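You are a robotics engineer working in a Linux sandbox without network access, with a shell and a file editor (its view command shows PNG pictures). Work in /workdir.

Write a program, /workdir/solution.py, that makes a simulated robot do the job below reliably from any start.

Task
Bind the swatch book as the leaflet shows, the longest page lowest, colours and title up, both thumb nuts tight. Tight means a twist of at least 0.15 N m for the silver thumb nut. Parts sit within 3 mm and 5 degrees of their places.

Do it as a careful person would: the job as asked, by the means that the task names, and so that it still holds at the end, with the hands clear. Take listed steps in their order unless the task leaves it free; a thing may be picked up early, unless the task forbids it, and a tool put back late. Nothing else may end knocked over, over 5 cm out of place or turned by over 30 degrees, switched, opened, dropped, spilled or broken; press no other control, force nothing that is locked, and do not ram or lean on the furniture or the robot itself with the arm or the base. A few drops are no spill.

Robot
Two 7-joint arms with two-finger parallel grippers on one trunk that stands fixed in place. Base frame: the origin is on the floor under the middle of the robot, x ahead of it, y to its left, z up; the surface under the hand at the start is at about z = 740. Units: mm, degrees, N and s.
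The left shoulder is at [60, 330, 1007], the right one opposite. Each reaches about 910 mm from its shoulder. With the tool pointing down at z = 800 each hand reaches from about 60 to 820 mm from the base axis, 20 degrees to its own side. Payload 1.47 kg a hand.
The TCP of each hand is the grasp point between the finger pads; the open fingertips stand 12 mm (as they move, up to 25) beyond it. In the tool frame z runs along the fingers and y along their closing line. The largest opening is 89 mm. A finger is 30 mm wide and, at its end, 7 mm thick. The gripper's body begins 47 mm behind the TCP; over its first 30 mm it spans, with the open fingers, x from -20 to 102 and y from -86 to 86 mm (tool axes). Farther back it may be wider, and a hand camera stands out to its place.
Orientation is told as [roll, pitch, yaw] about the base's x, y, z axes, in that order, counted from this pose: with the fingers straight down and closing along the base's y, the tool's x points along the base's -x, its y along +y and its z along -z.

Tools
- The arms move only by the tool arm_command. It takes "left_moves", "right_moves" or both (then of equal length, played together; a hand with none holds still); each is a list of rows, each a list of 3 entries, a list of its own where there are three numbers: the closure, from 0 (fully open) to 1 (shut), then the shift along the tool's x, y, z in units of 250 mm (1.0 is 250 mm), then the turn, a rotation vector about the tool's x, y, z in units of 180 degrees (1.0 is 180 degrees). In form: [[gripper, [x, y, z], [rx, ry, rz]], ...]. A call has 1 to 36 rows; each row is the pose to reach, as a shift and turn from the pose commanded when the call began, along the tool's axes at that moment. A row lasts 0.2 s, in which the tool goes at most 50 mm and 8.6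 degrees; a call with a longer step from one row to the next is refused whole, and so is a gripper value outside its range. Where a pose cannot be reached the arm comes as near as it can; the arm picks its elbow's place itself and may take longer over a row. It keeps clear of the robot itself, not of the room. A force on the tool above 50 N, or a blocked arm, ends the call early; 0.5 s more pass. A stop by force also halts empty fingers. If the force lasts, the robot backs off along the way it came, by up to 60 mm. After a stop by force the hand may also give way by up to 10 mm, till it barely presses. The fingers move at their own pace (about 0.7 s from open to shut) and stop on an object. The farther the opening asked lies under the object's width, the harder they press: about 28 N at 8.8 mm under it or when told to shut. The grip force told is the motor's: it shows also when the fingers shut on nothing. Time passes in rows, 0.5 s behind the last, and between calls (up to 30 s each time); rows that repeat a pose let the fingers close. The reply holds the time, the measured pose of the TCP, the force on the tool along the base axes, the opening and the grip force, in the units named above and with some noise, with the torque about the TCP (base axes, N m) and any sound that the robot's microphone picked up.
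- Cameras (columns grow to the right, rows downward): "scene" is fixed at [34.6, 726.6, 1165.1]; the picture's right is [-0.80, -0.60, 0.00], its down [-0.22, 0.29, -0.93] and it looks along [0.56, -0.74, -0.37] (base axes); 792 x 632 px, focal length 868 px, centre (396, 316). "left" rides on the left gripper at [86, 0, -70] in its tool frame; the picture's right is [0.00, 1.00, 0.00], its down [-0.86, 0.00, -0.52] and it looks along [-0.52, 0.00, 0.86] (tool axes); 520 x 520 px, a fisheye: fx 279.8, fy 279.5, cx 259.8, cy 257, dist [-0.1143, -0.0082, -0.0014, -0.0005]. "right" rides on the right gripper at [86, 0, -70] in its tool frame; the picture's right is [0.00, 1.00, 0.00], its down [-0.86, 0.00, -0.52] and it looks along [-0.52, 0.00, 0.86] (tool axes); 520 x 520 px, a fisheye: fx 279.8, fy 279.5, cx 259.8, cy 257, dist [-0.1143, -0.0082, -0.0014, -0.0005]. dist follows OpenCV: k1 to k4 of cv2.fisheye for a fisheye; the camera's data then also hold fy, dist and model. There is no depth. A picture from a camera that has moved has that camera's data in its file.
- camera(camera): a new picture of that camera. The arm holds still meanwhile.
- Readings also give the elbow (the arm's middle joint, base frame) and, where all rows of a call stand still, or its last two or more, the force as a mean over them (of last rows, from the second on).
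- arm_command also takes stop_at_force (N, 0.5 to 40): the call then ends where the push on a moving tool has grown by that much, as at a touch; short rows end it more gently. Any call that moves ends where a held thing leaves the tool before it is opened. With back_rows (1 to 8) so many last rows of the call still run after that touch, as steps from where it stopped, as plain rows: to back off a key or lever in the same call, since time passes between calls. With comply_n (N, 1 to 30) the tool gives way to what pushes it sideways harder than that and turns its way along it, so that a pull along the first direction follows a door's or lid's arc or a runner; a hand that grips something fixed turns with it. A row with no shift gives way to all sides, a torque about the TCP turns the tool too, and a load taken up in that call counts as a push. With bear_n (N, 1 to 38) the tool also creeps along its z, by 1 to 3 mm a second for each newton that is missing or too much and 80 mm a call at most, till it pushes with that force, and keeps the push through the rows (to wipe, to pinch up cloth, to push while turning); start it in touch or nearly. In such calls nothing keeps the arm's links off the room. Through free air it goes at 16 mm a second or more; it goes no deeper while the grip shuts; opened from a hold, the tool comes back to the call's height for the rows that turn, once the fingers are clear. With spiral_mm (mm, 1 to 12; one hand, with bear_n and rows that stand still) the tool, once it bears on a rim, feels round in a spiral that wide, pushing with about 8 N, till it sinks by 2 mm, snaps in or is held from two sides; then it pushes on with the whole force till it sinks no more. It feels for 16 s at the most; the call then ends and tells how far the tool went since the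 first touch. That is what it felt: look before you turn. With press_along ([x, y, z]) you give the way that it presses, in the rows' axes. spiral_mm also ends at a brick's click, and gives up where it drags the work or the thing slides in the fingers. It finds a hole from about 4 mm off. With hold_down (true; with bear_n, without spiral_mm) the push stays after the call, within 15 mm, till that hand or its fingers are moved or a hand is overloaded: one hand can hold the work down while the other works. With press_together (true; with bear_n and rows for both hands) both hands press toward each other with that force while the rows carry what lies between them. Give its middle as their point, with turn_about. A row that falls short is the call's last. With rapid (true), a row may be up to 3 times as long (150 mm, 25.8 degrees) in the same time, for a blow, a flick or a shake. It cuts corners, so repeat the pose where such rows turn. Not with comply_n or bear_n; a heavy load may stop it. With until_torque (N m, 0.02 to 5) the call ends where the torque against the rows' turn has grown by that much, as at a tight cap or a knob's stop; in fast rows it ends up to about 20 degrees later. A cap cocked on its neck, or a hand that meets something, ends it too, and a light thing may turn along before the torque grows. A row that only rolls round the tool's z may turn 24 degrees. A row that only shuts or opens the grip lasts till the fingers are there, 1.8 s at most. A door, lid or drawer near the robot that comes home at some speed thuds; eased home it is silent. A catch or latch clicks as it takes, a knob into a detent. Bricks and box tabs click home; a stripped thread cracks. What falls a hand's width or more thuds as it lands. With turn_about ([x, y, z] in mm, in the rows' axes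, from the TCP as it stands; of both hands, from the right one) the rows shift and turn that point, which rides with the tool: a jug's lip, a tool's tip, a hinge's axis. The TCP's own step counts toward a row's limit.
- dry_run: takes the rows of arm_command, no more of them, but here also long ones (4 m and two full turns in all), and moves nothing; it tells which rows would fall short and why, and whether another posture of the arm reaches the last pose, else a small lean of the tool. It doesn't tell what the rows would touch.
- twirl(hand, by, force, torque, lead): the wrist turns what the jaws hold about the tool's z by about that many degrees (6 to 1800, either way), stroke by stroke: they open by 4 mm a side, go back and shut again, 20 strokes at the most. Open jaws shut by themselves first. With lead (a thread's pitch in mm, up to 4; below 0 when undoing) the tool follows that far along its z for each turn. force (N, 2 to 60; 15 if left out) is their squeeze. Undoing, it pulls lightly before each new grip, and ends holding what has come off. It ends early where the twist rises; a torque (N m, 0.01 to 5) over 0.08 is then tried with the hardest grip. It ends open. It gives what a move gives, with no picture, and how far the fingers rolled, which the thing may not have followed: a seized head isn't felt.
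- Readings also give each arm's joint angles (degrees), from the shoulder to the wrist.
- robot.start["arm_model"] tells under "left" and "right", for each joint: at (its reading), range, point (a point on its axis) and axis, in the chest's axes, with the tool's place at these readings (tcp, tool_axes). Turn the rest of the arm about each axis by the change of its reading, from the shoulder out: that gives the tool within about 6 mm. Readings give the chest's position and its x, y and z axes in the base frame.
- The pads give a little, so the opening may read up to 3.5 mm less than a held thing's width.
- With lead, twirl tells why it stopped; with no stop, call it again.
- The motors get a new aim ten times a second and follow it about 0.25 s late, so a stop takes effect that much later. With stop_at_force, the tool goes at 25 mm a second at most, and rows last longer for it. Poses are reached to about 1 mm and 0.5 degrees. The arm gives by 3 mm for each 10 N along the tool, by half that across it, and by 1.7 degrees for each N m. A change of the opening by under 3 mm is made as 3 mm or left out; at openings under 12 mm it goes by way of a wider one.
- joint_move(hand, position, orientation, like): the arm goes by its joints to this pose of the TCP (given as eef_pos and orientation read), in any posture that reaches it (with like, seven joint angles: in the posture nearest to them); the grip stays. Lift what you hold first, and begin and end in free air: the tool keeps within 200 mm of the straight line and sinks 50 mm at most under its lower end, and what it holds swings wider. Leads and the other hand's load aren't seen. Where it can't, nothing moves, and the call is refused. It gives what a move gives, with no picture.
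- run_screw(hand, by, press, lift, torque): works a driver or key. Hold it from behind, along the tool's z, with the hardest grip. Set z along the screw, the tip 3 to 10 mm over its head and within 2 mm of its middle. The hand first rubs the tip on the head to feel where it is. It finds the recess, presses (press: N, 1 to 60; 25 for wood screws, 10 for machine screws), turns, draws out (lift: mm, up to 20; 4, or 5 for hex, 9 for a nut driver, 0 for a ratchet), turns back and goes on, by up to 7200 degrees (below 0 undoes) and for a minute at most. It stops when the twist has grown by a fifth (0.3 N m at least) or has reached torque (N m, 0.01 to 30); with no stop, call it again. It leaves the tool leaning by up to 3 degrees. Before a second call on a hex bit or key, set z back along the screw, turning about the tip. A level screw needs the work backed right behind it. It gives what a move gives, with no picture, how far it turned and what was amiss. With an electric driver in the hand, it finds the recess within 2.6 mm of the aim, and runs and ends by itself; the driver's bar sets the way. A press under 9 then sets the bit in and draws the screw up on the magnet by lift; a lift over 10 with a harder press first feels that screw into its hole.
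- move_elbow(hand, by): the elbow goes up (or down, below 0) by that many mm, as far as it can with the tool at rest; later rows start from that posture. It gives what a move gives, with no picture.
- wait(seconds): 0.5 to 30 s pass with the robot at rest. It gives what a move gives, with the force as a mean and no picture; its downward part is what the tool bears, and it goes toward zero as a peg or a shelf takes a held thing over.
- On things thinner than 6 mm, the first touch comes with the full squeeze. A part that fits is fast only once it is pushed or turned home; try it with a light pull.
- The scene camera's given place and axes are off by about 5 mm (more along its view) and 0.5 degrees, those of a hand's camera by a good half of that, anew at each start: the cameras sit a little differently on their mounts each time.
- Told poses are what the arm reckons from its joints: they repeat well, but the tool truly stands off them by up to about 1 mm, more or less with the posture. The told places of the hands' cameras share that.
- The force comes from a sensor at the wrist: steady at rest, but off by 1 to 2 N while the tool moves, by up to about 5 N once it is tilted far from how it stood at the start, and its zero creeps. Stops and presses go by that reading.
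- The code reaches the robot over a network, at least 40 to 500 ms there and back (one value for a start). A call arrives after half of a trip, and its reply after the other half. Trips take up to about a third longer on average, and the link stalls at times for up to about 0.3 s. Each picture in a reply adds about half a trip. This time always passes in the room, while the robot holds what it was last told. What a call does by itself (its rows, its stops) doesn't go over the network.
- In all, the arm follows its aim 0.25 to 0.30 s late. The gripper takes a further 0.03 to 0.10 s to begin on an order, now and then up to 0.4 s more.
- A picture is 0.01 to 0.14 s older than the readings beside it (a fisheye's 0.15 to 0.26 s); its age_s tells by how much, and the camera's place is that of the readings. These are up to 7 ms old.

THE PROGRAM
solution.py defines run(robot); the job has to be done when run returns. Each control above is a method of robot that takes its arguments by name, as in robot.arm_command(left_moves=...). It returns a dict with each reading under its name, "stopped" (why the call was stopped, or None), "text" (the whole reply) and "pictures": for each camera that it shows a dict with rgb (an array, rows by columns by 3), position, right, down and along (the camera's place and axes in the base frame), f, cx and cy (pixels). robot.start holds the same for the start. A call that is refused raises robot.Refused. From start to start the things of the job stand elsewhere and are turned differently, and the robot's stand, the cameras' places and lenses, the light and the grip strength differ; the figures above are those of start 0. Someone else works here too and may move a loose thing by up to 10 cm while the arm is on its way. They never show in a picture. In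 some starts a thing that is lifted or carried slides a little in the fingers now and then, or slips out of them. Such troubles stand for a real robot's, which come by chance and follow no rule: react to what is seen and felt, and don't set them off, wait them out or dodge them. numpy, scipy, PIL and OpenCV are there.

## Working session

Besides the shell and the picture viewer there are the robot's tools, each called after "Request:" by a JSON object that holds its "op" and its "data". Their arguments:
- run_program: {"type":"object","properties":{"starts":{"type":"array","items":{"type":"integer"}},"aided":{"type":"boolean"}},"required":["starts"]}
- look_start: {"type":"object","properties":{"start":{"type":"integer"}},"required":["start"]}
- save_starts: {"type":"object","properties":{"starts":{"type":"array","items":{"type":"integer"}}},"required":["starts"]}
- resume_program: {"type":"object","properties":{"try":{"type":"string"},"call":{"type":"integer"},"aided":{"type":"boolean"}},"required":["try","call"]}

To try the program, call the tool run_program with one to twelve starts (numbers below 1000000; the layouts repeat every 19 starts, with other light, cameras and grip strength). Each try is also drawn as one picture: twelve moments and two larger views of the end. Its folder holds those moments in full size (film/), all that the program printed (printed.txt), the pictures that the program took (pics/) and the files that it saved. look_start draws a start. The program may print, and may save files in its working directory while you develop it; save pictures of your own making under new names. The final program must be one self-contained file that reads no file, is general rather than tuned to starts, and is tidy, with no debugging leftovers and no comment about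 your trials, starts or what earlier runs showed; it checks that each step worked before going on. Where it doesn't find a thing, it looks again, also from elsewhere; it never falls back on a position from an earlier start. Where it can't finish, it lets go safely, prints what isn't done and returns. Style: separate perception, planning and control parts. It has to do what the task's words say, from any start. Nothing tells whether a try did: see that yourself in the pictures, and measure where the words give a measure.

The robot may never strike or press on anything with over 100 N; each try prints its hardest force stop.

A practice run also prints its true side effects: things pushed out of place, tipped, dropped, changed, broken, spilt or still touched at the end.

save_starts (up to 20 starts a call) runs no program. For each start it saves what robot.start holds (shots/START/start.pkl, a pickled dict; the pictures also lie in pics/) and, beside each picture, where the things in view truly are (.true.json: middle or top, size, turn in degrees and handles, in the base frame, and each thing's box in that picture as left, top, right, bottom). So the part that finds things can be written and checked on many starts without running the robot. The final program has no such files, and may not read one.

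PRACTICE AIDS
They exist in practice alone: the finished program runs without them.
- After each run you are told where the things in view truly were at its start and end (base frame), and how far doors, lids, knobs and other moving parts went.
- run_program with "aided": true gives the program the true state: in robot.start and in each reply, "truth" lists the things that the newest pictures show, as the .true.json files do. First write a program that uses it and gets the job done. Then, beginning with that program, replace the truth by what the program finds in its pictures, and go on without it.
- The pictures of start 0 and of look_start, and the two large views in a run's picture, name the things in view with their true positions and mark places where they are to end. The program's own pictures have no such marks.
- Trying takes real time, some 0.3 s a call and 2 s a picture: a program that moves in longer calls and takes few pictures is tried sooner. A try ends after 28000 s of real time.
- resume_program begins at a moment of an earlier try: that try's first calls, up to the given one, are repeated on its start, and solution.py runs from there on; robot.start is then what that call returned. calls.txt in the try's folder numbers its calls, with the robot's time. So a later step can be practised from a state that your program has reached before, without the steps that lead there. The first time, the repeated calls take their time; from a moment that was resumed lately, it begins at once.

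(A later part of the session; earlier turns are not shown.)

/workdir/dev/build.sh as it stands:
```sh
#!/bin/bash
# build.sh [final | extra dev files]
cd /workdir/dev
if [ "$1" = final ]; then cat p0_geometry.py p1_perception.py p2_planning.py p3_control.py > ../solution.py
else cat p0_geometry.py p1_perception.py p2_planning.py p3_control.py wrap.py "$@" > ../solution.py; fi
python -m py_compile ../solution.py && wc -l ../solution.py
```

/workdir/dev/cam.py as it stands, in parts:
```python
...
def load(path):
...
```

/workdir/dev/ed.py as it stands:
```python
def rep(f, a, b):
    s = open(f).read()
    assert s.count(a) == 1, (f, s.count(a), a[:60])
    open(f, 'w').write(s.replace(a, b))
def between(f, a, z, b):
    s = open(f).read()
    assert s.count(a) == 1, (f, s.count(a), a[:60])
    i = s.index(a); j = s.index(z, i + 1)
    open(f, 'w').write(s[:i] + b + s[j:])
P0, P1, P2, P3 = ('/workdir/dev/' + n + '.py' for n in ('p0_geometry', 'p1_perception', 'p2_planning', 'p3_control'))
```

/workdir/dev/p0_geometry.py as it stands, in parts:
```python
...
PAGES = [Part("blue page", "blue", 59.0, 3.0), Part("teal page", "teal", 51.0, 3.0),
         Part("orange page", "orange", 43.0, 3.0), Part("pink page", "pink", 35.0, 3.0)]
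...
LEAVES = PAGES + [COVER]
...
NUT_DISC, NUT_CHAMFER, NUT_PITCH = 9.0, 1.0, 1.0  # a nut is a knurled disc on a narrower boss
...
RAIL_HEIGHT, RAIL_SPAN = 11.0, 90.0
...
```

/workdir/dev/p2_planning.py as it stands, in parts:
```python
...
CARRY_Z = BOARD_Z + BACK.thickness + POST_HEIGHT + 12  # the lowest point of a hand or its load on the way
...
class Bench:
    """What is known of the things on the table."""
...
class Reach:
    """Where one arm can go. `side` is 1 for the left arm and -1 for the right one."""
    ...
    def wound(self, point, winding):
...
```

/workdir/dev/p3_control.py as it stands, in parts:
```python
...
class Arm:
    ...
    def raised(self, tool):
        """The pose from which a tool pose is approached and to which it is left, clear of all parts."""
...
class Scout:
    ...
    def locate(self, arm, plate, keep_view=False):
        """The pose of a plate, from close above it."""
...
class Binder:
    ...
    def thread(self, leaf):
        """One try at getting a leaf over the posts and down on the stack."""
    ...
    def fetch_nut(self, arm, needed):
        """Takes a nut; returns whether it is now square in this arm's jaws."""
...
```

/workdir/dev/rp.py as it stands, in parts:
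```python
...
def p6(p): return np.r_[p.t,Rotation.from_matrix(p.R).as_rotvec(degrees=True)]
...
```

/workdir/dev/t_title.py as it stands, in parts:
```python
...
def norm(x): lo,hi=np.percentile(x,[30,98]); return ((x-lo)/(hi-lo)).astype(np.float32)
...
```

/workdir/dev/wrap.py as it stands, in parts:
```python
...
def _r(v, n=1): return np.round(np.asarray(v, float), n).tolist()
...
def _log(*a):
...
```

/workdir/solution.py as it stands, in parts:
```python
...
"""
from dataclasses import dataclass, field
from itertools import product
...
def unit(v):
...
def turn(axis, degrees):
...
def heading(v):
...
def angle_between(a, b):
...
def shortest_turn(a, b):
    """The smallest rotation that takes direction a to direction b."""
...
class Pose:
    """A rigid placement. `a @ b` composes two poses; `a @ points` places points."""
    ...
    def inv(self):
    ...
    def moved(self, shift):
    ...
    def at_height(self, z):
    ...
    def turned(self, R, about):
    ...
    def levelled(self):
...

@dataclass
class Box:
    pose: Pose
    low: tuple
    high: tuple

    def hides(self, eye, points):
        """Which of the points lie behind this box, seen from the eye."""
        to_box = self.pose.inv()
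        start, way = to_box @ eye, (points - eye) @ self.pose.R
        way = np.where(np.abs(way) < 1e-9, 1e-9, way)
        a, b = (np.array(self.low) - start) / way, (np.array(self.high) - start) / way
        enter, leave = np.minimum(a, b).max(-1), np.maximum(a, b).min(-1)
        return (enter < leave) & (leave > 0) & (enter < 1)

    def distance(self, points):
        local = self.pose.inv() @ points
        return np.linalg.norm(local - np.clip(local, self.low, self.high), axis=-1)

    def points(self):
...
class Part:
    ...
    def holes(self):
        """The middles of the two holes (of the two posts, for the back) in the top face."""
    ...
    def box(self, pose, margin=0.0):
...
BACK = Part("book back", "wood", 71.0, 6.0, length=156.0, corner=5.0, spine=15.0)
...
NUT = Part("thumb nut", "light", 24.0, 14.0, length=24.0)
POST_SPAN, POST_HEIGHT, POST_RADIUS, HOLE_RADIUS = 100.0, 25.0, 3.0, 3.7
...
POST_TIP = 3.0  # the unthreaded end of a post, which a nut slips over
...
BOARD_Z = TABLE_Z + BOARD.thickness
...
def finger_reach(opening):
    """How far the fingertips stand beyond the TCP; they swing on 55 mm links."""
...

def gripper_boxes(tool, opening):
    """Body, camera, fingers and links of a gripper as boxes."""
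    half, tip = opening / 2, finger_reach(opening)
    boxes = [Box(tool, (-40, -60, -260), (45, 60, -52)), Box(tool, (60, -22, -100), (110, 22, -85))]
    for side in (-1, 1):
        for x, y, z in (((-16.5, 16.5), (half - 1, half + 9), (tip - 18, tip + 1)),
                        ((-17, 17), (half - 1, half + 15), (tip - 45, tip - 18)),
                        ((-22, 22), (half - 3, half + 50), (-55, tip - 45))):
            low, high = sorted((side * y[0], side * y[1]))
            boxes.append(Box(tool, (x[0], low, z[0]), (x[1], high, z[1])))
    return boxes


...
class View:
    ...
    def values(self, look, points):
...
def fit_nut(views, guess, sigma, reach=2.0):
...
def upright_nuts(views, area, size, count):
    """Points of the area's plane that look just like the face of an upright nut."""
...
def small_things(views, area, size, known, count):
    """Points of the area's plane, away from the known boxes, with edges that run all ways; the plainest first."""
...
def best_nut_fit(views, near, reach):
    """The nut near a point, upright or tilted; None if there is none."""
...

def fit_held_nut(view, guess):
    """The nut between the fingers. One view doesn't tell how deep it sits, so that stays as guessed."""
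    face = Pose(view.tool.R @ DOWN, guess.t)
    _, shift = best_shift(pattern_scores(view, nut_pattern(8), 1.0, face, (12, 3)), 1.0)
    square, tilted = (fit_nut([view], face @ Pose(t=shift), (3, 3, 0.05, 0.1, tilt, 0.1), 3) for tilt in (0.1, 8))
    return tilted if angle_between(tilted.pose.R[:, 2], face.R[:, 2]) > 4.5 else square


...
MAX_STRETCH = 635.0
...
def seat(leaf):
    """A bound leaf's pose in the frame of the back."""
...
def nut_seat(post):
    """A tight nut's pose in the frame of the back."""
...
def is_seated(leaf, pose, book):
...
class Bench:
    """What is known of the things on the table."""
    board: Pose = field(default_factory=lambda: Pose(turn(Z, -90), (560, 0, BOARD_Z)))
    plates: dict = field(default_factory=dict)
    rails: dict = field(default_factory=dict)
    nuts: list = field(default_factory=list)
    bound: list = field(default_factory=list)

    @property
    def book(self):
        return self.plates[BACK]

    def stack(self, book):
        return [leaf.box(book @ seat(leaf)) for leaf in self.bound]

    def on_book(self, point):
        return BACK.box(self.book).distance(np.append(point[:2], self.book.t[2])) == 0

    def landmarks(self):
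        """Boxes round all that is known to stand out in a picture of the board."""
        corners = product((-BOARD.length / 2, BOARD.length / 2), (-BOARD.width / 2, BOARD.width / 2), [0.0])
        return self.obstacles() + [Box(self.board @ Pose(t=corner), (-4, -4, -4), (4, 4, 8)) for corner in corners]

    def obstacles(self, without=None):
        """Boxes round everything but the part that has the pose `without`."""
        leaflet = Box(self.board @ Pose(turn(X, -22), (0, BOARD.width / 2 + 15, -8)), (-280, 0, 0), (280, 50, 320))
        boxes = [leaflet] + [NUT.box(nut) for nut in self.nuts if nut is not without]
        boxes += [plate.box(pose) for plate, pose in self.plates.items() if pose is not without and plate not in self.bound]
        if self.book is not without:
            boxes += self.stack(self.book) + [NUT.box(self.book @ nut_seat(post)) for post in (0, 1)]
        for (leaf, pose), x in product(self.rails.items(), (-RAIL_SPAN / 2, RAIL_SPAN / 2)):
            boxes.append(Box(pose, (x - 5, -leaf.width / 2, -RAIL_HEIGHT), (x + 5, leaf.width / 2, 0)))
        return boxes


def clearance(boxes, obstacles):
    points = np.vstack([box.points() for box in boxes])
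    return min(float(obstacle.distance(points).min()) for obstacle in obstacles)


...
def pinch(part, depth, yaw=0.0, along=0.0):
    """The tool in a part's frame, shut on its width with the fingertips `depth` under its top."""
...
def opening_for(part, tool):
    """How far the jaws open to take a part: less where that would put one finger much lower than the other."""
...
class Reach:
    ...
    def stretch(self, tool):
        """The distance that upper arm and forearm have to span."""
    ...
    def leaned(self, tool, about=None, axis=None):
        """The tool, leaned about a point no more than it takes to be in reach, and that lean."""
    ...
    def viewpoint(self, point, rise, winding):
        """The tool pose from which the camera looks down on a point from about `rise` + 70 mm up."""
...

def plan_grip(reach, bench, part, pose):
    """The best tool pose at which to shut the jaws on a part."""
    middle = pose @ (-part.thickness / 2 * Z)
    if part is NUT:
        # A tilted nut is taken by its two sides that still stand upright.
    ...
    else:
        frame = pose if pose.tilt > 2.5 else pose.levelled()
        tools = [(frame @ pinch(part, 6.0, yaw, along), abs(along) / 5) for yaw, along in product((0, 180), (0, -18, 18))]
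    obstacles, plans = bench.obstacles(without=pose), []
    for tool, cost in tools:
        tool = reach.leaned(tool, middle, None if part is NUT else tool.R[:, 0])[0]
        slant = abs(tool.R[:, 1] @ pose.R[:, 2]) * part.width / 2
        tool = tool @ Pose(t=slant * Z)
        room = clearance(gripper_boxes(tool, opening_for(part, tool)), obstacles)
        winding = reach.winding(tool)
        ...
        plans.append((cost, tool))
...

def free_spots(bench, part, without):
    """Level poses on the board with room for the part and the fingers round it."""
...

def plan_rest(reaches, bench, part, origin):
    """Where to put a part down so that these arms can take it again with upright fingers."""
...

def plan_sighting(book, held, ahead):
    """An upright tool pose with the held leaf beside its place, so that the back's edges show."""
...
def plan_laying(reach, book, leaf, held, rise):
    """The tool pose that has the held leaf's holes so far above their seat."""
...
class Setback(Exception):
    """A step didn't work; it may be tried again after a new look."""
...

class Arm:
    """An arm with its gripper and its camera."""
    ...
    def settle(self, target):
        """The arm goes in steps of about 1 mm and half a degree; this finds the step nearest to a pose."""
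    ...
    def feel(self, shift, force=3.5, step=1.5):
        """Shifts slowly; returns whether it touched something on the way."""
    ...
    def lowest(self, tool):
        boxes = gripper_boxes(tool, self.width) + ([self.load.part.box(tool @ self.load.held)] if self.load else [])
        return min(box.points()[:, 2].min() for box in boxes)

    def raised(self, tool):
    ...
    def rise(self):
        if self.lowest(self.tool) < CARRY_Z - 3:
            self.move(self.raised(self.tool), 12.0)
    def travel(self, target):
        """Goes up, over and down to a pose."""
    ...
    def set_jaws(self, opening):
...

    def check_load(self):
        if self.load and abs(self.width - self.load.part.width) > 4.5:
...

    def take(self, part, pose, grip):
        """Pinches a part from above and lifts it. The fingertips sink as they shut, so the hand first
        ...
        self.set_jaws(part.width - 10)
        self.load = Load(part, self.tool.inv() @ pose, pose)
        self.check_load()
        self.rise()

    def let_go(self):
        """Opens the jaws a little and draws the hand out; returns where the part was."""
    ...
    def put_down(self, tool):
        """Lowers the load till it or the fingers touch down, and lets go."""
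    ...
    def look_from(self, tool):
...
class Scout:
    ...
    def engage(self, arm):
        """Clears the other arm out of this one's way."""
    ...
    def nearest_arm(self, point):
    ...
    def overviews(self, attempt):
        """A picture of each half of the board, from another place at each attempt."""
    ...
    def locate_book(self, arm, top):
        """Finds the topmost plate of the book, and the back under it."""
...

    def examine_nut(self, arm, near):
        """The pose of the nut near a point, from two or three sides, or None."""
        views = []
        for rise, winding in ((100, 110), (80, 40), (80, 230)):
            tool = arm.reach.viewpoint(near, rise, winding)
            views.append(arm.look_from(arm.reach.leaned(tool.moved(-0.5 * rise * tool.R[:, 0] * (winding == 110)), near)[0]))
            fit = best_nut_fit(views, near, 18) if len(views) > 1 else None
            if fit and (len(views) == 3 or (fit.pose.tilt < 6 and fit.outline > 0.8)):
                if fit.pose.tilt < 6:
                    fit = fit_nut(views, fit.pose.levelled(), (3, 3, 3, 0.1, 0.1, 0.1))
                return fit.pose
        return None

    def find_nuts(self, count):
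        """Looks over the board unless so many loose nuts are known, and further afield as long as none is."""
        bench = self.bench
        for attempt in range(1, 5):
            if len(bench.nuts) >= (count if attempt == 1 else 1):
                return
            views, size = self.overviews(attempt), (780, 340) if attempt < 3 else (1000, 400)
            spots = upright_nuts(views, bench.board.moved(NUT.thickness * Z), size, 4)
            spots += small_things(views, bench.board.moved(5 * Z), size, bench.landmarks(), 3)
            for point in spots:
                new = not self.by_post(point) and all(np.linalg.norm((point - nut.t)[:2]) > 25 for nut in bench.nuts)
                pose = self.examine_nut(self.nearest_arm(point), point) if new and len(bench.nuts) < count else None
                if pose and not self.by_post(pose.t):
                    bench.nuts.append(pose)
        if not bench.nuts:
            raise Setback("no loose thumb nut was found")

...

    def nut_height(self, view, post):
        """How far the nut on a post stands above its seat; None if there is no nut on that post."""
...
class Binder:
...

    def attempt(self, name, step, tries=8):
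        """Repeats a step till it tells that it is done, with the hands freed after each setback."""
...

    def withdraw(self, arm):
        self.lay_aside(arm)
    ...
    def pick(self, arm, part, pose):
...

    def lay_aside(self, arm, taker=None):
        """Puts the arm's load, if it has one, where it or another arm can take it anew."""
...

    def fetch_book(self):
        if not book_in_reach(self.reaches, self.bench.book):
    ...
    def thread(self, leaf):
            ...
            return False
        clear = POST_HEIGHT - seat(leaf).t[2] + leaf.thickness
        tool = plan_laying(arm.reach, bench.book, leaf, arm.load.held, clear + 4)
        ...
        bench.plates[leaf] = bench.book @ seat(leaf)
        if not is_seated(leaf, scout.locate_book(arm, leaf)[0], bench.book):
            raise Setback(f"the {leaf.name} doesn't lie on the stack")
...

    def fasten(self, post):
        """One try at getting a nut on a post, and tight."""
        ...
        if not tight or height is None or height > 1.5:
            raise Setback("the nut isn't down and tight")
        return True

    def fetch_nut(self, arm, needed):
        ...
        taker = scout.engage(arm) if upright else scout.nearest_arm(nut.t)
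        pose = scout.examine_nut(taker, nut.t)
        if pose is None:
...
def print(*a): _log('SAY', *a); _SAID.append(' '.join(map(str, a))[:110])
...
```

```bash
cd /workdir/dev; cat > a.py <<'E'
from ed import *
rep(P0,'''def gripper_boxes(tool, opening):
    """Body, camera, fingers and links of a gripper as boxes."""
    half, tip = opening / 2, finger_reach(opening)
    boxes = [Box(tool, (-40, -60, -260), (45, 60, -52)), Box(tool, (60, -22, -100), (110, 22, -85))]
''','''def hand_boxes(tool, opening):
    """A gripper with its camera."""
    return gripper_boxes(tool, opening) + [Box(tool, (60, -22, -100), (105, 22, -66))]


def gripper_boxes(tool, opening):
    """Body, fingers and links of a gripper as boxes."""
    half, tip = opening / 2, finger_reach(opening)
    boxes = [Box(tool, (-40, -60, -260), (45, 60, -52))]
''')
rep(P2,'''    bound: list = field(default_factory=list)

    @property
    def book(self):
        return self.plates[BACK]
''','''    bound: list = field(default_factory=list)
    fastened: list = field(default_factory=list)

    @property
    def book(self):
        return self.plates[BACK]

    @property
    def top(self):
        return ([BACK] + self.bound)[-1]

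    def put(self, part, pose):
        """Notes where a part has left the hand."""
        if part is NUT:
            self.nuts.append(pose)
        else:
            self.plates[part] = pose
            self.plates.update({leaf: self.book @ seat(leaf) for leaf in self.bound})

    def known_nuts(self):
        return [NUT.middle(nut) for nut in self.nuts + [self.book @ nut_seat(post) for post in self.fastened]]
''')
between(P2,"def plan_grip(","    else:\n        frame = pose",'''def nut_grips(pose):
    """The ways to pinch a nut's disc. A tilted nut is taken by its two sides that still stand upright. If it
    lies on its side or its face, the hand leans the same way and takes it with the fingers' lower corners."""
    disc = pose @ (-NUT_DISC / 2 * Z)
    lean, aside = (np.interp(pose.tilt, (60, 90, 180), values) for values in ((0, 30, 30), (0, 4, 11)))
    ways = product([heading(pose.R[:, 2])], (0, 180)) if 6 < pose.tilt < 170 else product(range(0, 360, 15), [180])
    return [Pose(turn(Z, way) @ turn(Y, lean), disc) @ pinch(NUT, 5.0, yaw, -aside) for way, yaw in ways]


def plan_grip(reach, bench, part, pose):
    """The best tool pose at which to shut the jaws on a part."""
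    if part is NUT:
        tools = [(tool, 0.0) for tool in nut_grips(pose)]
''')
rep(P2,"reach.leaned(tool, middle, None if","reach.leaned(tool, part.middle(pose), None if")
rep(P2,"clearance(gripper_boxes(tool, opening_for(part, tool)), obstacles)","clearance(hand_boxes(tool, opening_for(part, tool)), obstacles)")
between(P2,"def plan_rest(","def plan_sighting(",'''def plan_rest(reaches, bench, load):
    """Where the first of these arms can put its load down so that each can take it again with upright fingers."""
    part, origin = load.part, load.origin
    if part is NUT:
        spots = free_spots(bench, NUT, origin)
    else:
        taken = [pose.t for plate, pose in bench.plates.items() if plate is not part and plate not in bench.bound]
        spots = [rails.moved(part.thickness * Z) for rails in bench.rails.values()
                 if part is not BACK and all(np.linalg.norm(rails.t - other) > 55 for other in taken)]

    def cost(spot):
        stretches = [reach.stretch(spot @ pinch(part, -40.0)) for reach in reaches]
        cramped = max(420 - stretches[0], 0) if load.cant > 55 else 0
        return (20 * max(max(stretches) + 15 - MAX_STRETCH, 0) + 3 * cramped + 1e3 * bench.on_book(spot.t)
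                + np.linalg.norm(spot.t - origin.t))

    return min(spots + [origin.levelled()] * (part is not NUT or not spots), key=cost)


def plan_release(reach, bench, load, spot):
    """The tool pose that puts a load on a spot. A canted one is turned so far that it falls level, or as far
    as the hand can lean: the camera mustn't meet the board."""
    part = load.part
    tool, middle = spot @ load.held.inv(), part.middle(spot)
    lean = min(load.cant, max(load.cant - 22, 30), 63 if tool.R[2, 0] > 0 else 30)
    tool = tool.turned(turn(unit(np.cross(tool.R[:, 2], -Z)), load.cant - lean), middle)
    tool = tool.moved(max(BOARD_Z - lowest_point(hand_boxes(tool, part.width)), 0) * Z)
    obstacles = bench.obstacles(without=load.origin)

    def cost(turned):
        room = clearance(hand_boxes(turned, part.width + 9), obstacles)
        return abs(reach.winding(turned) - 180) / 10 + max(reach.stretch(turned) - MAX_STRETCH, 0) + 3 * max(5 - room, 0)

    yaws = range(0, 360, 20) if part is NUT else [0]
    return reach.leaned(min((tool.turned(turn(Z, yaw), middle) for yaw in yaws), key=cost), middle)[0]


''')
rep(P2,'''def clearance(boxes''','''@dataclass
class Load:
    """A part in the jaws: its pose in the tool's frame, and the pose that it was taken from."""
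    part: Part
    held: Pose
    origin: Pose

    @property
    def cant(self):
        """How far the part is from square to the fingers."""
        return angle_between(self.held.R[:, 2], -Z)


def lowest_point(boxes):
    return min(box.points()[:, 2].min() for box in boxes)


def clearance(boxes''')
between(P3,"@dataclass\nclass Load:","class Arm:",'''class Dropped(Setback):
    def __init__(self, part, pose):
        super().__init__(f"the {part.name} slipped out of the fingers")
        self.part, self.pose = part, pose.levelled().at_height(BOARD_Z + part.thickness)


''')
rep(P3,'''        boxes = gripper_boxes(tool, self.width) + ([self.load.part.box(tool @ self.load.held)] if self.load else [])
        return min(box.points()[:, 2].min() for box in boxes)
''','''        return lowest_point(hand_boxes(tool, self.width) + ([self.load.part.box(tool @ self.load.held)] if self.load else []))
''')
between(P3,"    def check_load(","    def take(",'''    def holds(self, part):
        return abs(self.width - part.width) < 4.5

    def check_load(self):
        if self.load and not self.holds(self.load.part):
            load, self.load = self.load, None
            raise Dropped(load.part, self.tool @ load.held)

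''')
rep(P3,'''        self.load = Load(part, self.tool.inv() @ pose, pose)
        self.check_load()
''','''        if not self.holds(part):
            self.set_jaws(max(opening, self.width + 6))
            raise Setback(f"the fingers didn't shut on the {part.name}")
        self.load = Load(part, self.tool.inv() @ pose, pose)
''')
between(P3,"    def examine_nut(","    def nut_height(",'''    def examine_nut(self, arm, near):
        """The pose of the nut near a point, from two or three sides, or None."""
        views = []
        for rise, winding, back in ((100, 110, 50), (80, 40, 0), (80, 230, 0)):
            tool = arm.reach.viewpoint(near, rise, winding)
            views.append(arm.look_from(arm.reach.leaned(tool.moved(-back * tool.R[:, 0]), near)[0]))
            fit = best_nut_fit(views, near, self.bench.known_nuts()) if len(views) > 1 else None
            if fit and (len(views) == 3 or (fit.pose.tilt < 6 and fit.outline > 0.75)):
                return settled_nut(views, fit.pose)
        return None

    def find_nuts(self, count):
        """Looks over the board unless so many loose nuts are known, and further afield as long as none is."""
        bench = self.bench
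        for attempt in range(1, 5):
            if len(bench.nuts) >= (count if attempt == 1 else 1):
                return
            views, size = self.overviews(attempt), (780, 340) if attempt < 3 else (1000, 400)
            spots = upright_nuts(views, bench.board.moved(NUT.thickness * Z), size, 4)
            spots += small_things(views, bench.board.moved(5 * Z), size, bench.landmarks(), 3)
            if attempt == 2:
                spots += list(bench.book @ np.outer((-55, 0, 55), X) + 20 * Z)
            for point in spots:
                if len(bench.nuts) < count and all(np.linalg.norm((point - nut)[:2]) > 28 for nut in bench.known_nuts()):
                    bench.nuts += filter(None, [self.examine_nut(self.nearest_arm(point), point)])
        if not bench.nuts:
            raise Setback("no loose thumb nut was found")

''')
rep(P1,"def fit_held_nut(",'''def settled_nut(views, pose):
    """A nut's pose, made level and set on the board where it nearly is so."""
    if abs(pose.R[2, 2]) < np.cos(np.radians(6)):
        return pose
    level = pose.turned(shortest_turn(pose.R[:, 2], np.sign(pose.R[2, 2]) * Z), pose.t)
    pose = fit_nut(views, level, (3, 3, 3, 0.1, 0.1, 0.1)).pose
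    above = NUT.middle(pose)[2] - NUT.thickness / 2 - BOARD_Z
    return pose.moved(-above * Z) if -2.5 < above < 5 else pose


def fit_held_nut(''')
between(P3,"    def attempt(","    def withdraw(",'''    def attempt(self, name, step):
        """Repeats a step till it tells that it is done, or till the same setback has come too often."""
        troubles = Counter()
        for _ in range(14):
            try:
                if step():
                    return True
            except (Setback, self.robot.Refused) as trouble:
                self.note(f"To {name}", trouble)
                self.recover()
                troubles[str(trouble)] += 1
                if troubles[str(trouble)] == 5:
                    break
        return False

    def note(self, when, trouble):
        print(f"{when}: {trouble}")
        if isinstance(trouble, Dropped):
            self.bench.put(trouble.part, trouble.pose)

    def recover(self):
        """Frees the hands and gives the arms a fresh posture."""
        arms = sorted(self.arms, key=lambda arm: arm.load is not None)
        for remedy, arm in product((self.withdraw, Arm.straighten, self.lay_aside), arms):
            try:
                remedy(arm)
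            except (Setback, self.robot.Refused) as trouble:
                self.note("While recovering", trouble)

''')
rep(P0,"from dataclasses import","from collections import Counter\nfrom dataclasses import")
between(P3,"    def lay_aside(","    def fetch_book(",'''    def place(self, arm, spot):
        part = arm.load.part
        pose = self.scout.engage(arm).put_down(plan_release(arm.reach, self.bench, arm.load, spot))
        self.bench.put(part, pose.levelled().at_height(spot.t[2]))

    def lay_aside(self, arm, taker=None):
        """Puts the arm's load, if it has one, where it or another arm can take it anew."""
        if arm.load:
            self.place(arm, plan_rest([arm.reach, (taker or arm).reach], self.bench, arm.load))

    def move_book(self, target):
        bench, scout = self.bench, self.scout
        arm = scout.nearest_arm(bench.book.t)
        scout.locate_book(arm, bench.top)
        self.home = self.home or bench.book
        self.pick(arm, BACK, bench.book)
        self.place(arm, target)
        scout.locate_book(arm, bench.top)

''')
between(P3,"        clear = POST_HEIGHT - seat","        if not is_seated(",'''        self.lower_leaf(arm, leaf)
        arm.let_go()
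        bench.put(leaf, bench.book @ seat(leaf))
''')
rep(P3,'''    def fasten(self, post):''','''    def lower_leaf(self, arm, leaf):
        """Lowers the held leaf over the posts, again and a little aside while it stays on top of one."""
        book, held = self.bench.book, arm.load.held
        clear = POST_HEIGHT - seat(leaf).t[2] + leaf.thickness
        for aside in (0 * X, 0.8 * X, -0.8 * X):
            tool = plan_laying(arm.reach, book @ Pose(t=aside), leaf, held, clear + 4)
            arm.travel(tool)
            arm.settle(tool)
            arm.feel(-(clear + 6) * Z, 3.0, 1.2)
            if (book.inv() @ arm.tool @ held @ leaf.holes())[:, 2].max() - leaf.thickness < POST_HEIGHT - POST_TIP:
                return
        raise Setback(f"the {leaf.name} stands on a post")

    def fasten(self, post):''')
rep(P3,'''            raise Setback("the nut isn't down and tight")
''','''            raise Setback("the nut isn't down and tight")
        bench.fastened.append(post)
''')
rep(P3,"pose = scout.examine_nut(taker, nut.t)","pose = scout.examine_nut(taker, NUT.middle(nut) + NUT.thickness / 2 * Z)")
rep(P3,"CARRY_Z - 3:","CARRY_Z - 3:")
E
python a.py; ./build.sh; python -m pyflakes ../solution.py 2>/dev/null | head; cat x_step.py | head -40
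```

```text
1690 ../solution.py
def _test(robot):
    b = _binder(robot, (683, 87, -77), [(636.1, 72, -77.4), (707, 297, -75), (644, -127, -80), (732, -107, -76), (619, 277, -79), (809.3, -89.2, -78.5)], 4)
    L, R = b.arms
    b.pick(R, COVER, b.bench.plates[COVER])
    _truth(robot, 'right', 'lifted', 'cover')
    R.play([R.tool] * 15)
    _truth(robot, 'right', 'later', 'cover')
    b.lay_aside(R)
    _truth(robot, 'right', 'laid', 'cover')
    b.attempt('thread', lambda: b.thread(COVER), 2)
```

```bash
cd /workdir/dev; cat > x_drop.py <<'E'

_CAP = 1500
def _test(robot):
    b = Binder(robot); bench = b.bench
    rng = np.random.default_rng(int(np.asarray(robot.start['pictures']['left']['rgb']).sum()) % 100000)
    def drop(arm, tool, tag):
        def go():
            if arm.load is None: return True
            arm.travel(tool); part = arm.load.part
            _log('SAY DROP', tag, _r((arm.tool @ arm.load.held).t))
            arm.set_jaws(part.width + 10); arm.set_jaws(part.width - 10); arm.check_load()
        b.attempt('drop', go)
    examine = b.scout.examine_nut; lie = [0]
    def examined(arm, near):
        pose = examine(arm, near)
        T = [t for t in (_PICS[-1][4] or []) if 'thumb nut' in t['name']]
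        _log('SAY EXAM', _r(near[:2], 0), pose and (_r(NUT.middle(pose), 0), round(pose.tilt)), 'true', [(_r(t['centre'], 0), t['tilt']) for t in T if np.linalg.norm((np.array(t['centre']) - near)[:2]) < 120])
        if pose and lie[0] > 0:
            lie[0] -= 1
            return pose.turned(turn(pose.R[:, 0], 180), pose @ (-NUT_DISC / 2 * Z))
        return pose
    b.scout.examine_nut = examined
    b.attempt('prep', b.prepare); b.attempt('fetch', b.fetch_book)
    victim = rng.integers(7)
    for k, leaf in enumerate(LEAVES):
        if k == victim:
            arm = b.scout.nearest_arm(bench.plates[leaf].t); b.pick(arm, leaf, b.scout.locate(arm, leaf))
            end = arm.raised(plan_sighting(bench.book, arm.load.held, -22)); share = rng.uniform(0.2, 1)
            drop(arm, arm.tool.moved(share * (end.t - arm.tool.t)), f'{leaf.name} {share:.2f}')
        if not b.attempt(leaf.name, lambda: b.thread(leaf)):
            _log('SAY GAVE UP', leaf.name); break
    for cycle in range(20):
        arm = b.arms[rng.integers(2)]
        if bench.nuts: arm = b.scout.nearest_arm(bench.nuts[-1].t); bench.nuts[:] = bench.nuts[-1:]
        if cycle % 5 == 2: lie[0] = 2; _log('SAY FLIP')
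        if not b.attempt('nut', lambda: b.fetch_nut(arm, 1)): _log('SAY GAVE UP nut'); return
        _log('SAY GOT')
        if cycle % 2:
            rails = min(bench.rails.values(), key=lambda r: np.linalg.norm(r.t - arm.reach.shoulder))
            at = rails @ (rng.choice((-45, 45)) + rng.choice((-1, 1)) * rng.uniform(4, 14), rng.uniform(-12, 12), 0); tag = 'rail'
        else:
            at = bench.book @ (rng.uniform(-85, 85), rng.uniform(-42, 40), 0); tag = 'book'
        tool = arm.reach.wound(at, 180).at_height(CARRY_Z + 29)
        drop(arm, arm.reach.leaned(tool)[0], tag)
E
./build.sh x_drop.py
```

```text
1734 ../solution.py
```

```bash
cd /workdir/dev; cat > a.py <<'E'
from rp import *
b=Bench(); b.board=Pose(turn(Z,-82),(569,67,748))
for part,(x,y,yaw) in zip([BACK]+LEAVES,[(576,68,-82),(612,275,-80),(512,-142,-85),(601,-130,-81),(523,263,-84),(680,-119,-83)]):
    b.plates[part]=Pose(turn(Z,yaw),(x,y,BOARD_Z+part.thickness+RAIL_HEIGHT*(part is not BACK)))
b.rails={l:b.plates[l].at_height(759) for l in LEAVES}
R=Reach(np.array([60,330,1007.]),1)
g=plan_grip(R,b,PAGES[0],b.plates[PAGES[0]]); l=Load(PAGES[0],g.inv()@b.plates[PAGES[0]],b.plates[PAGES[0]]); print(p6(g),p6(plan_release(R,b,l,plan_rest([R,R],b,l))))
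b.bound=LEAVES[:]
for tilt,z in ((0,755),(48,758),(90,760),(180,755)):
  for way in (0,100,200):
    pose=Pose(turn(Z,way)@turn(Y,tilt),(470,150,z))@Pose(t=7*Z); t0=time.time()
    g=plan_grip(R,b,NUT,pose); l=Load(NUT,g.inv()@pose,pose); spot=plan_rest([R,R],b,l); t=plan_release(R,b,l,spot)
    d=g.inv()@(pose@(-4.5*Z))
    print(tilt,way,'grip lean %.0f camz %.2f wind %.0f low %.1f disc'%(angle_between(g.R[:,2],-Z),g.R[2,0],R.winding(g),lowest_point(hand_boxes(g,24))),d,'cant %.0f | rel lean %.0f camz %.2f wind %.0f str %.0f nut tilt %.0f mid'%(l.cant,angle_between(t.R[:,2],-Z),t.R[2,0],R.winding(t),R.stretch(t),(t@l.held).tilt),NUT.middle(t@l.held),round(time.time()-t0,1))
E
python a.py
```

```text
[ 612.    275.    776.8   137.89 -115.7     0.  ] [ 612.    275.    776.8   137.89 -115.7     0.  ]
0 0 grip lean 0 camz 0.00 wind 114 low 751.5 disc [ 0.    0.   19.71] cant 0 | rel lean 0 camz 0.00 wind 171 str 367 nut tilt 0 mid [465.96 153.5  755.  ] 0.9
0 100 grip lean 0 camz 0.00 wind 114 low 751.5 disc [ 0.    0.   19.71] cant 0 | rel lean 0 camz 0.00 wind 171 str 367 nut tilt 0 mid [465.96 153.5  755.  ] 1.0
0 200 grip lean 0 camz 0.00 wind 114 low 751.5 disc [ 0.    0.   19.71] cant 0 | rel lean 0 camz 0.00 wind 171 str 367 nut tilt 0 mid [465.96 153.5  755.  ] 0.9
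48 0 grip lean 0 camz 0.00 wind 204 low 753.7 disc [ 0.    0.   19.71] cant 48 | rel lean 30 camz 0.50 wind 181 str 258 nut tilt 18 mid [475.86 154.89 759.07] 0.9
48 100 grip lean 0 camz 0.00 wind 124 low 753.7 disc [ 0.    0.   19.71] cant 48 | rel lean 30 camz -0.50 wind 162 str 504 nut tilt 18 mid [465.96 153.5  759.07] 0.8
48 200 grip lean 0 camz 0.00 wind 44 low 753.7 disc [ 0.    0.   19.71] cant 48 | rel lean 30 camz 0.50 wind 183 str 255 nut tilt 18 mid [467.35 143.6  759.07] 0.8
90 0 grip lean 30 camz 0.50 wind 23 low 748.6 disc [-4.    0.   19.71] cant 60 | rel lean 30 camz -0.50 wind 207 str 547 nut tilt 30 mid [485.6   85.57 761.28] 0.8
90 100 grip lean 30 camz 0.50 wind 123 low 748.6 disc [-4.    0.   19.71] cant 60 | rel lean 30 camz -0.50 wind 207 str 547 nut tilt 30 mid [485.6   85.57 761.28] 0.8
90 200 grip lean 30 camz -0.50 wind 45 low 748.6 disc [ 4.    0.   19.71] cant 60 | rel lean 38 camz 0.62 wind 188 str 278 nut tilt 22 mid [485.6   85.57 763.03] 0.8
180 0 grip lean 30 camz -0.50 wind 114 low 744.6 disc [11.    0.   19.71] cant 150 | rel lean 63 camz 0.89 wind 178 str 283 nut tilt 87 mid [485.6   85.57 775.1 ] 0.8
180 100 grip lean 30 camz -0.50 wind 114 low 744.6 disc [11.    0.   19.71] cant 150 | rel lean 63 camz 0.89 wind 178 str 283 nut tilt 87 mid [485.6   85.57 775.1 ] 0.9
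180 200 grip lean 30 camz -0.50 wind 114 low 744.6 disc [11.    0.   19.71] cant 150 | rel lean 63 camz 0.89 wind 178 str 283 nut tilt 87 mid [485.6   85.57 775.1 ] 0.9
```

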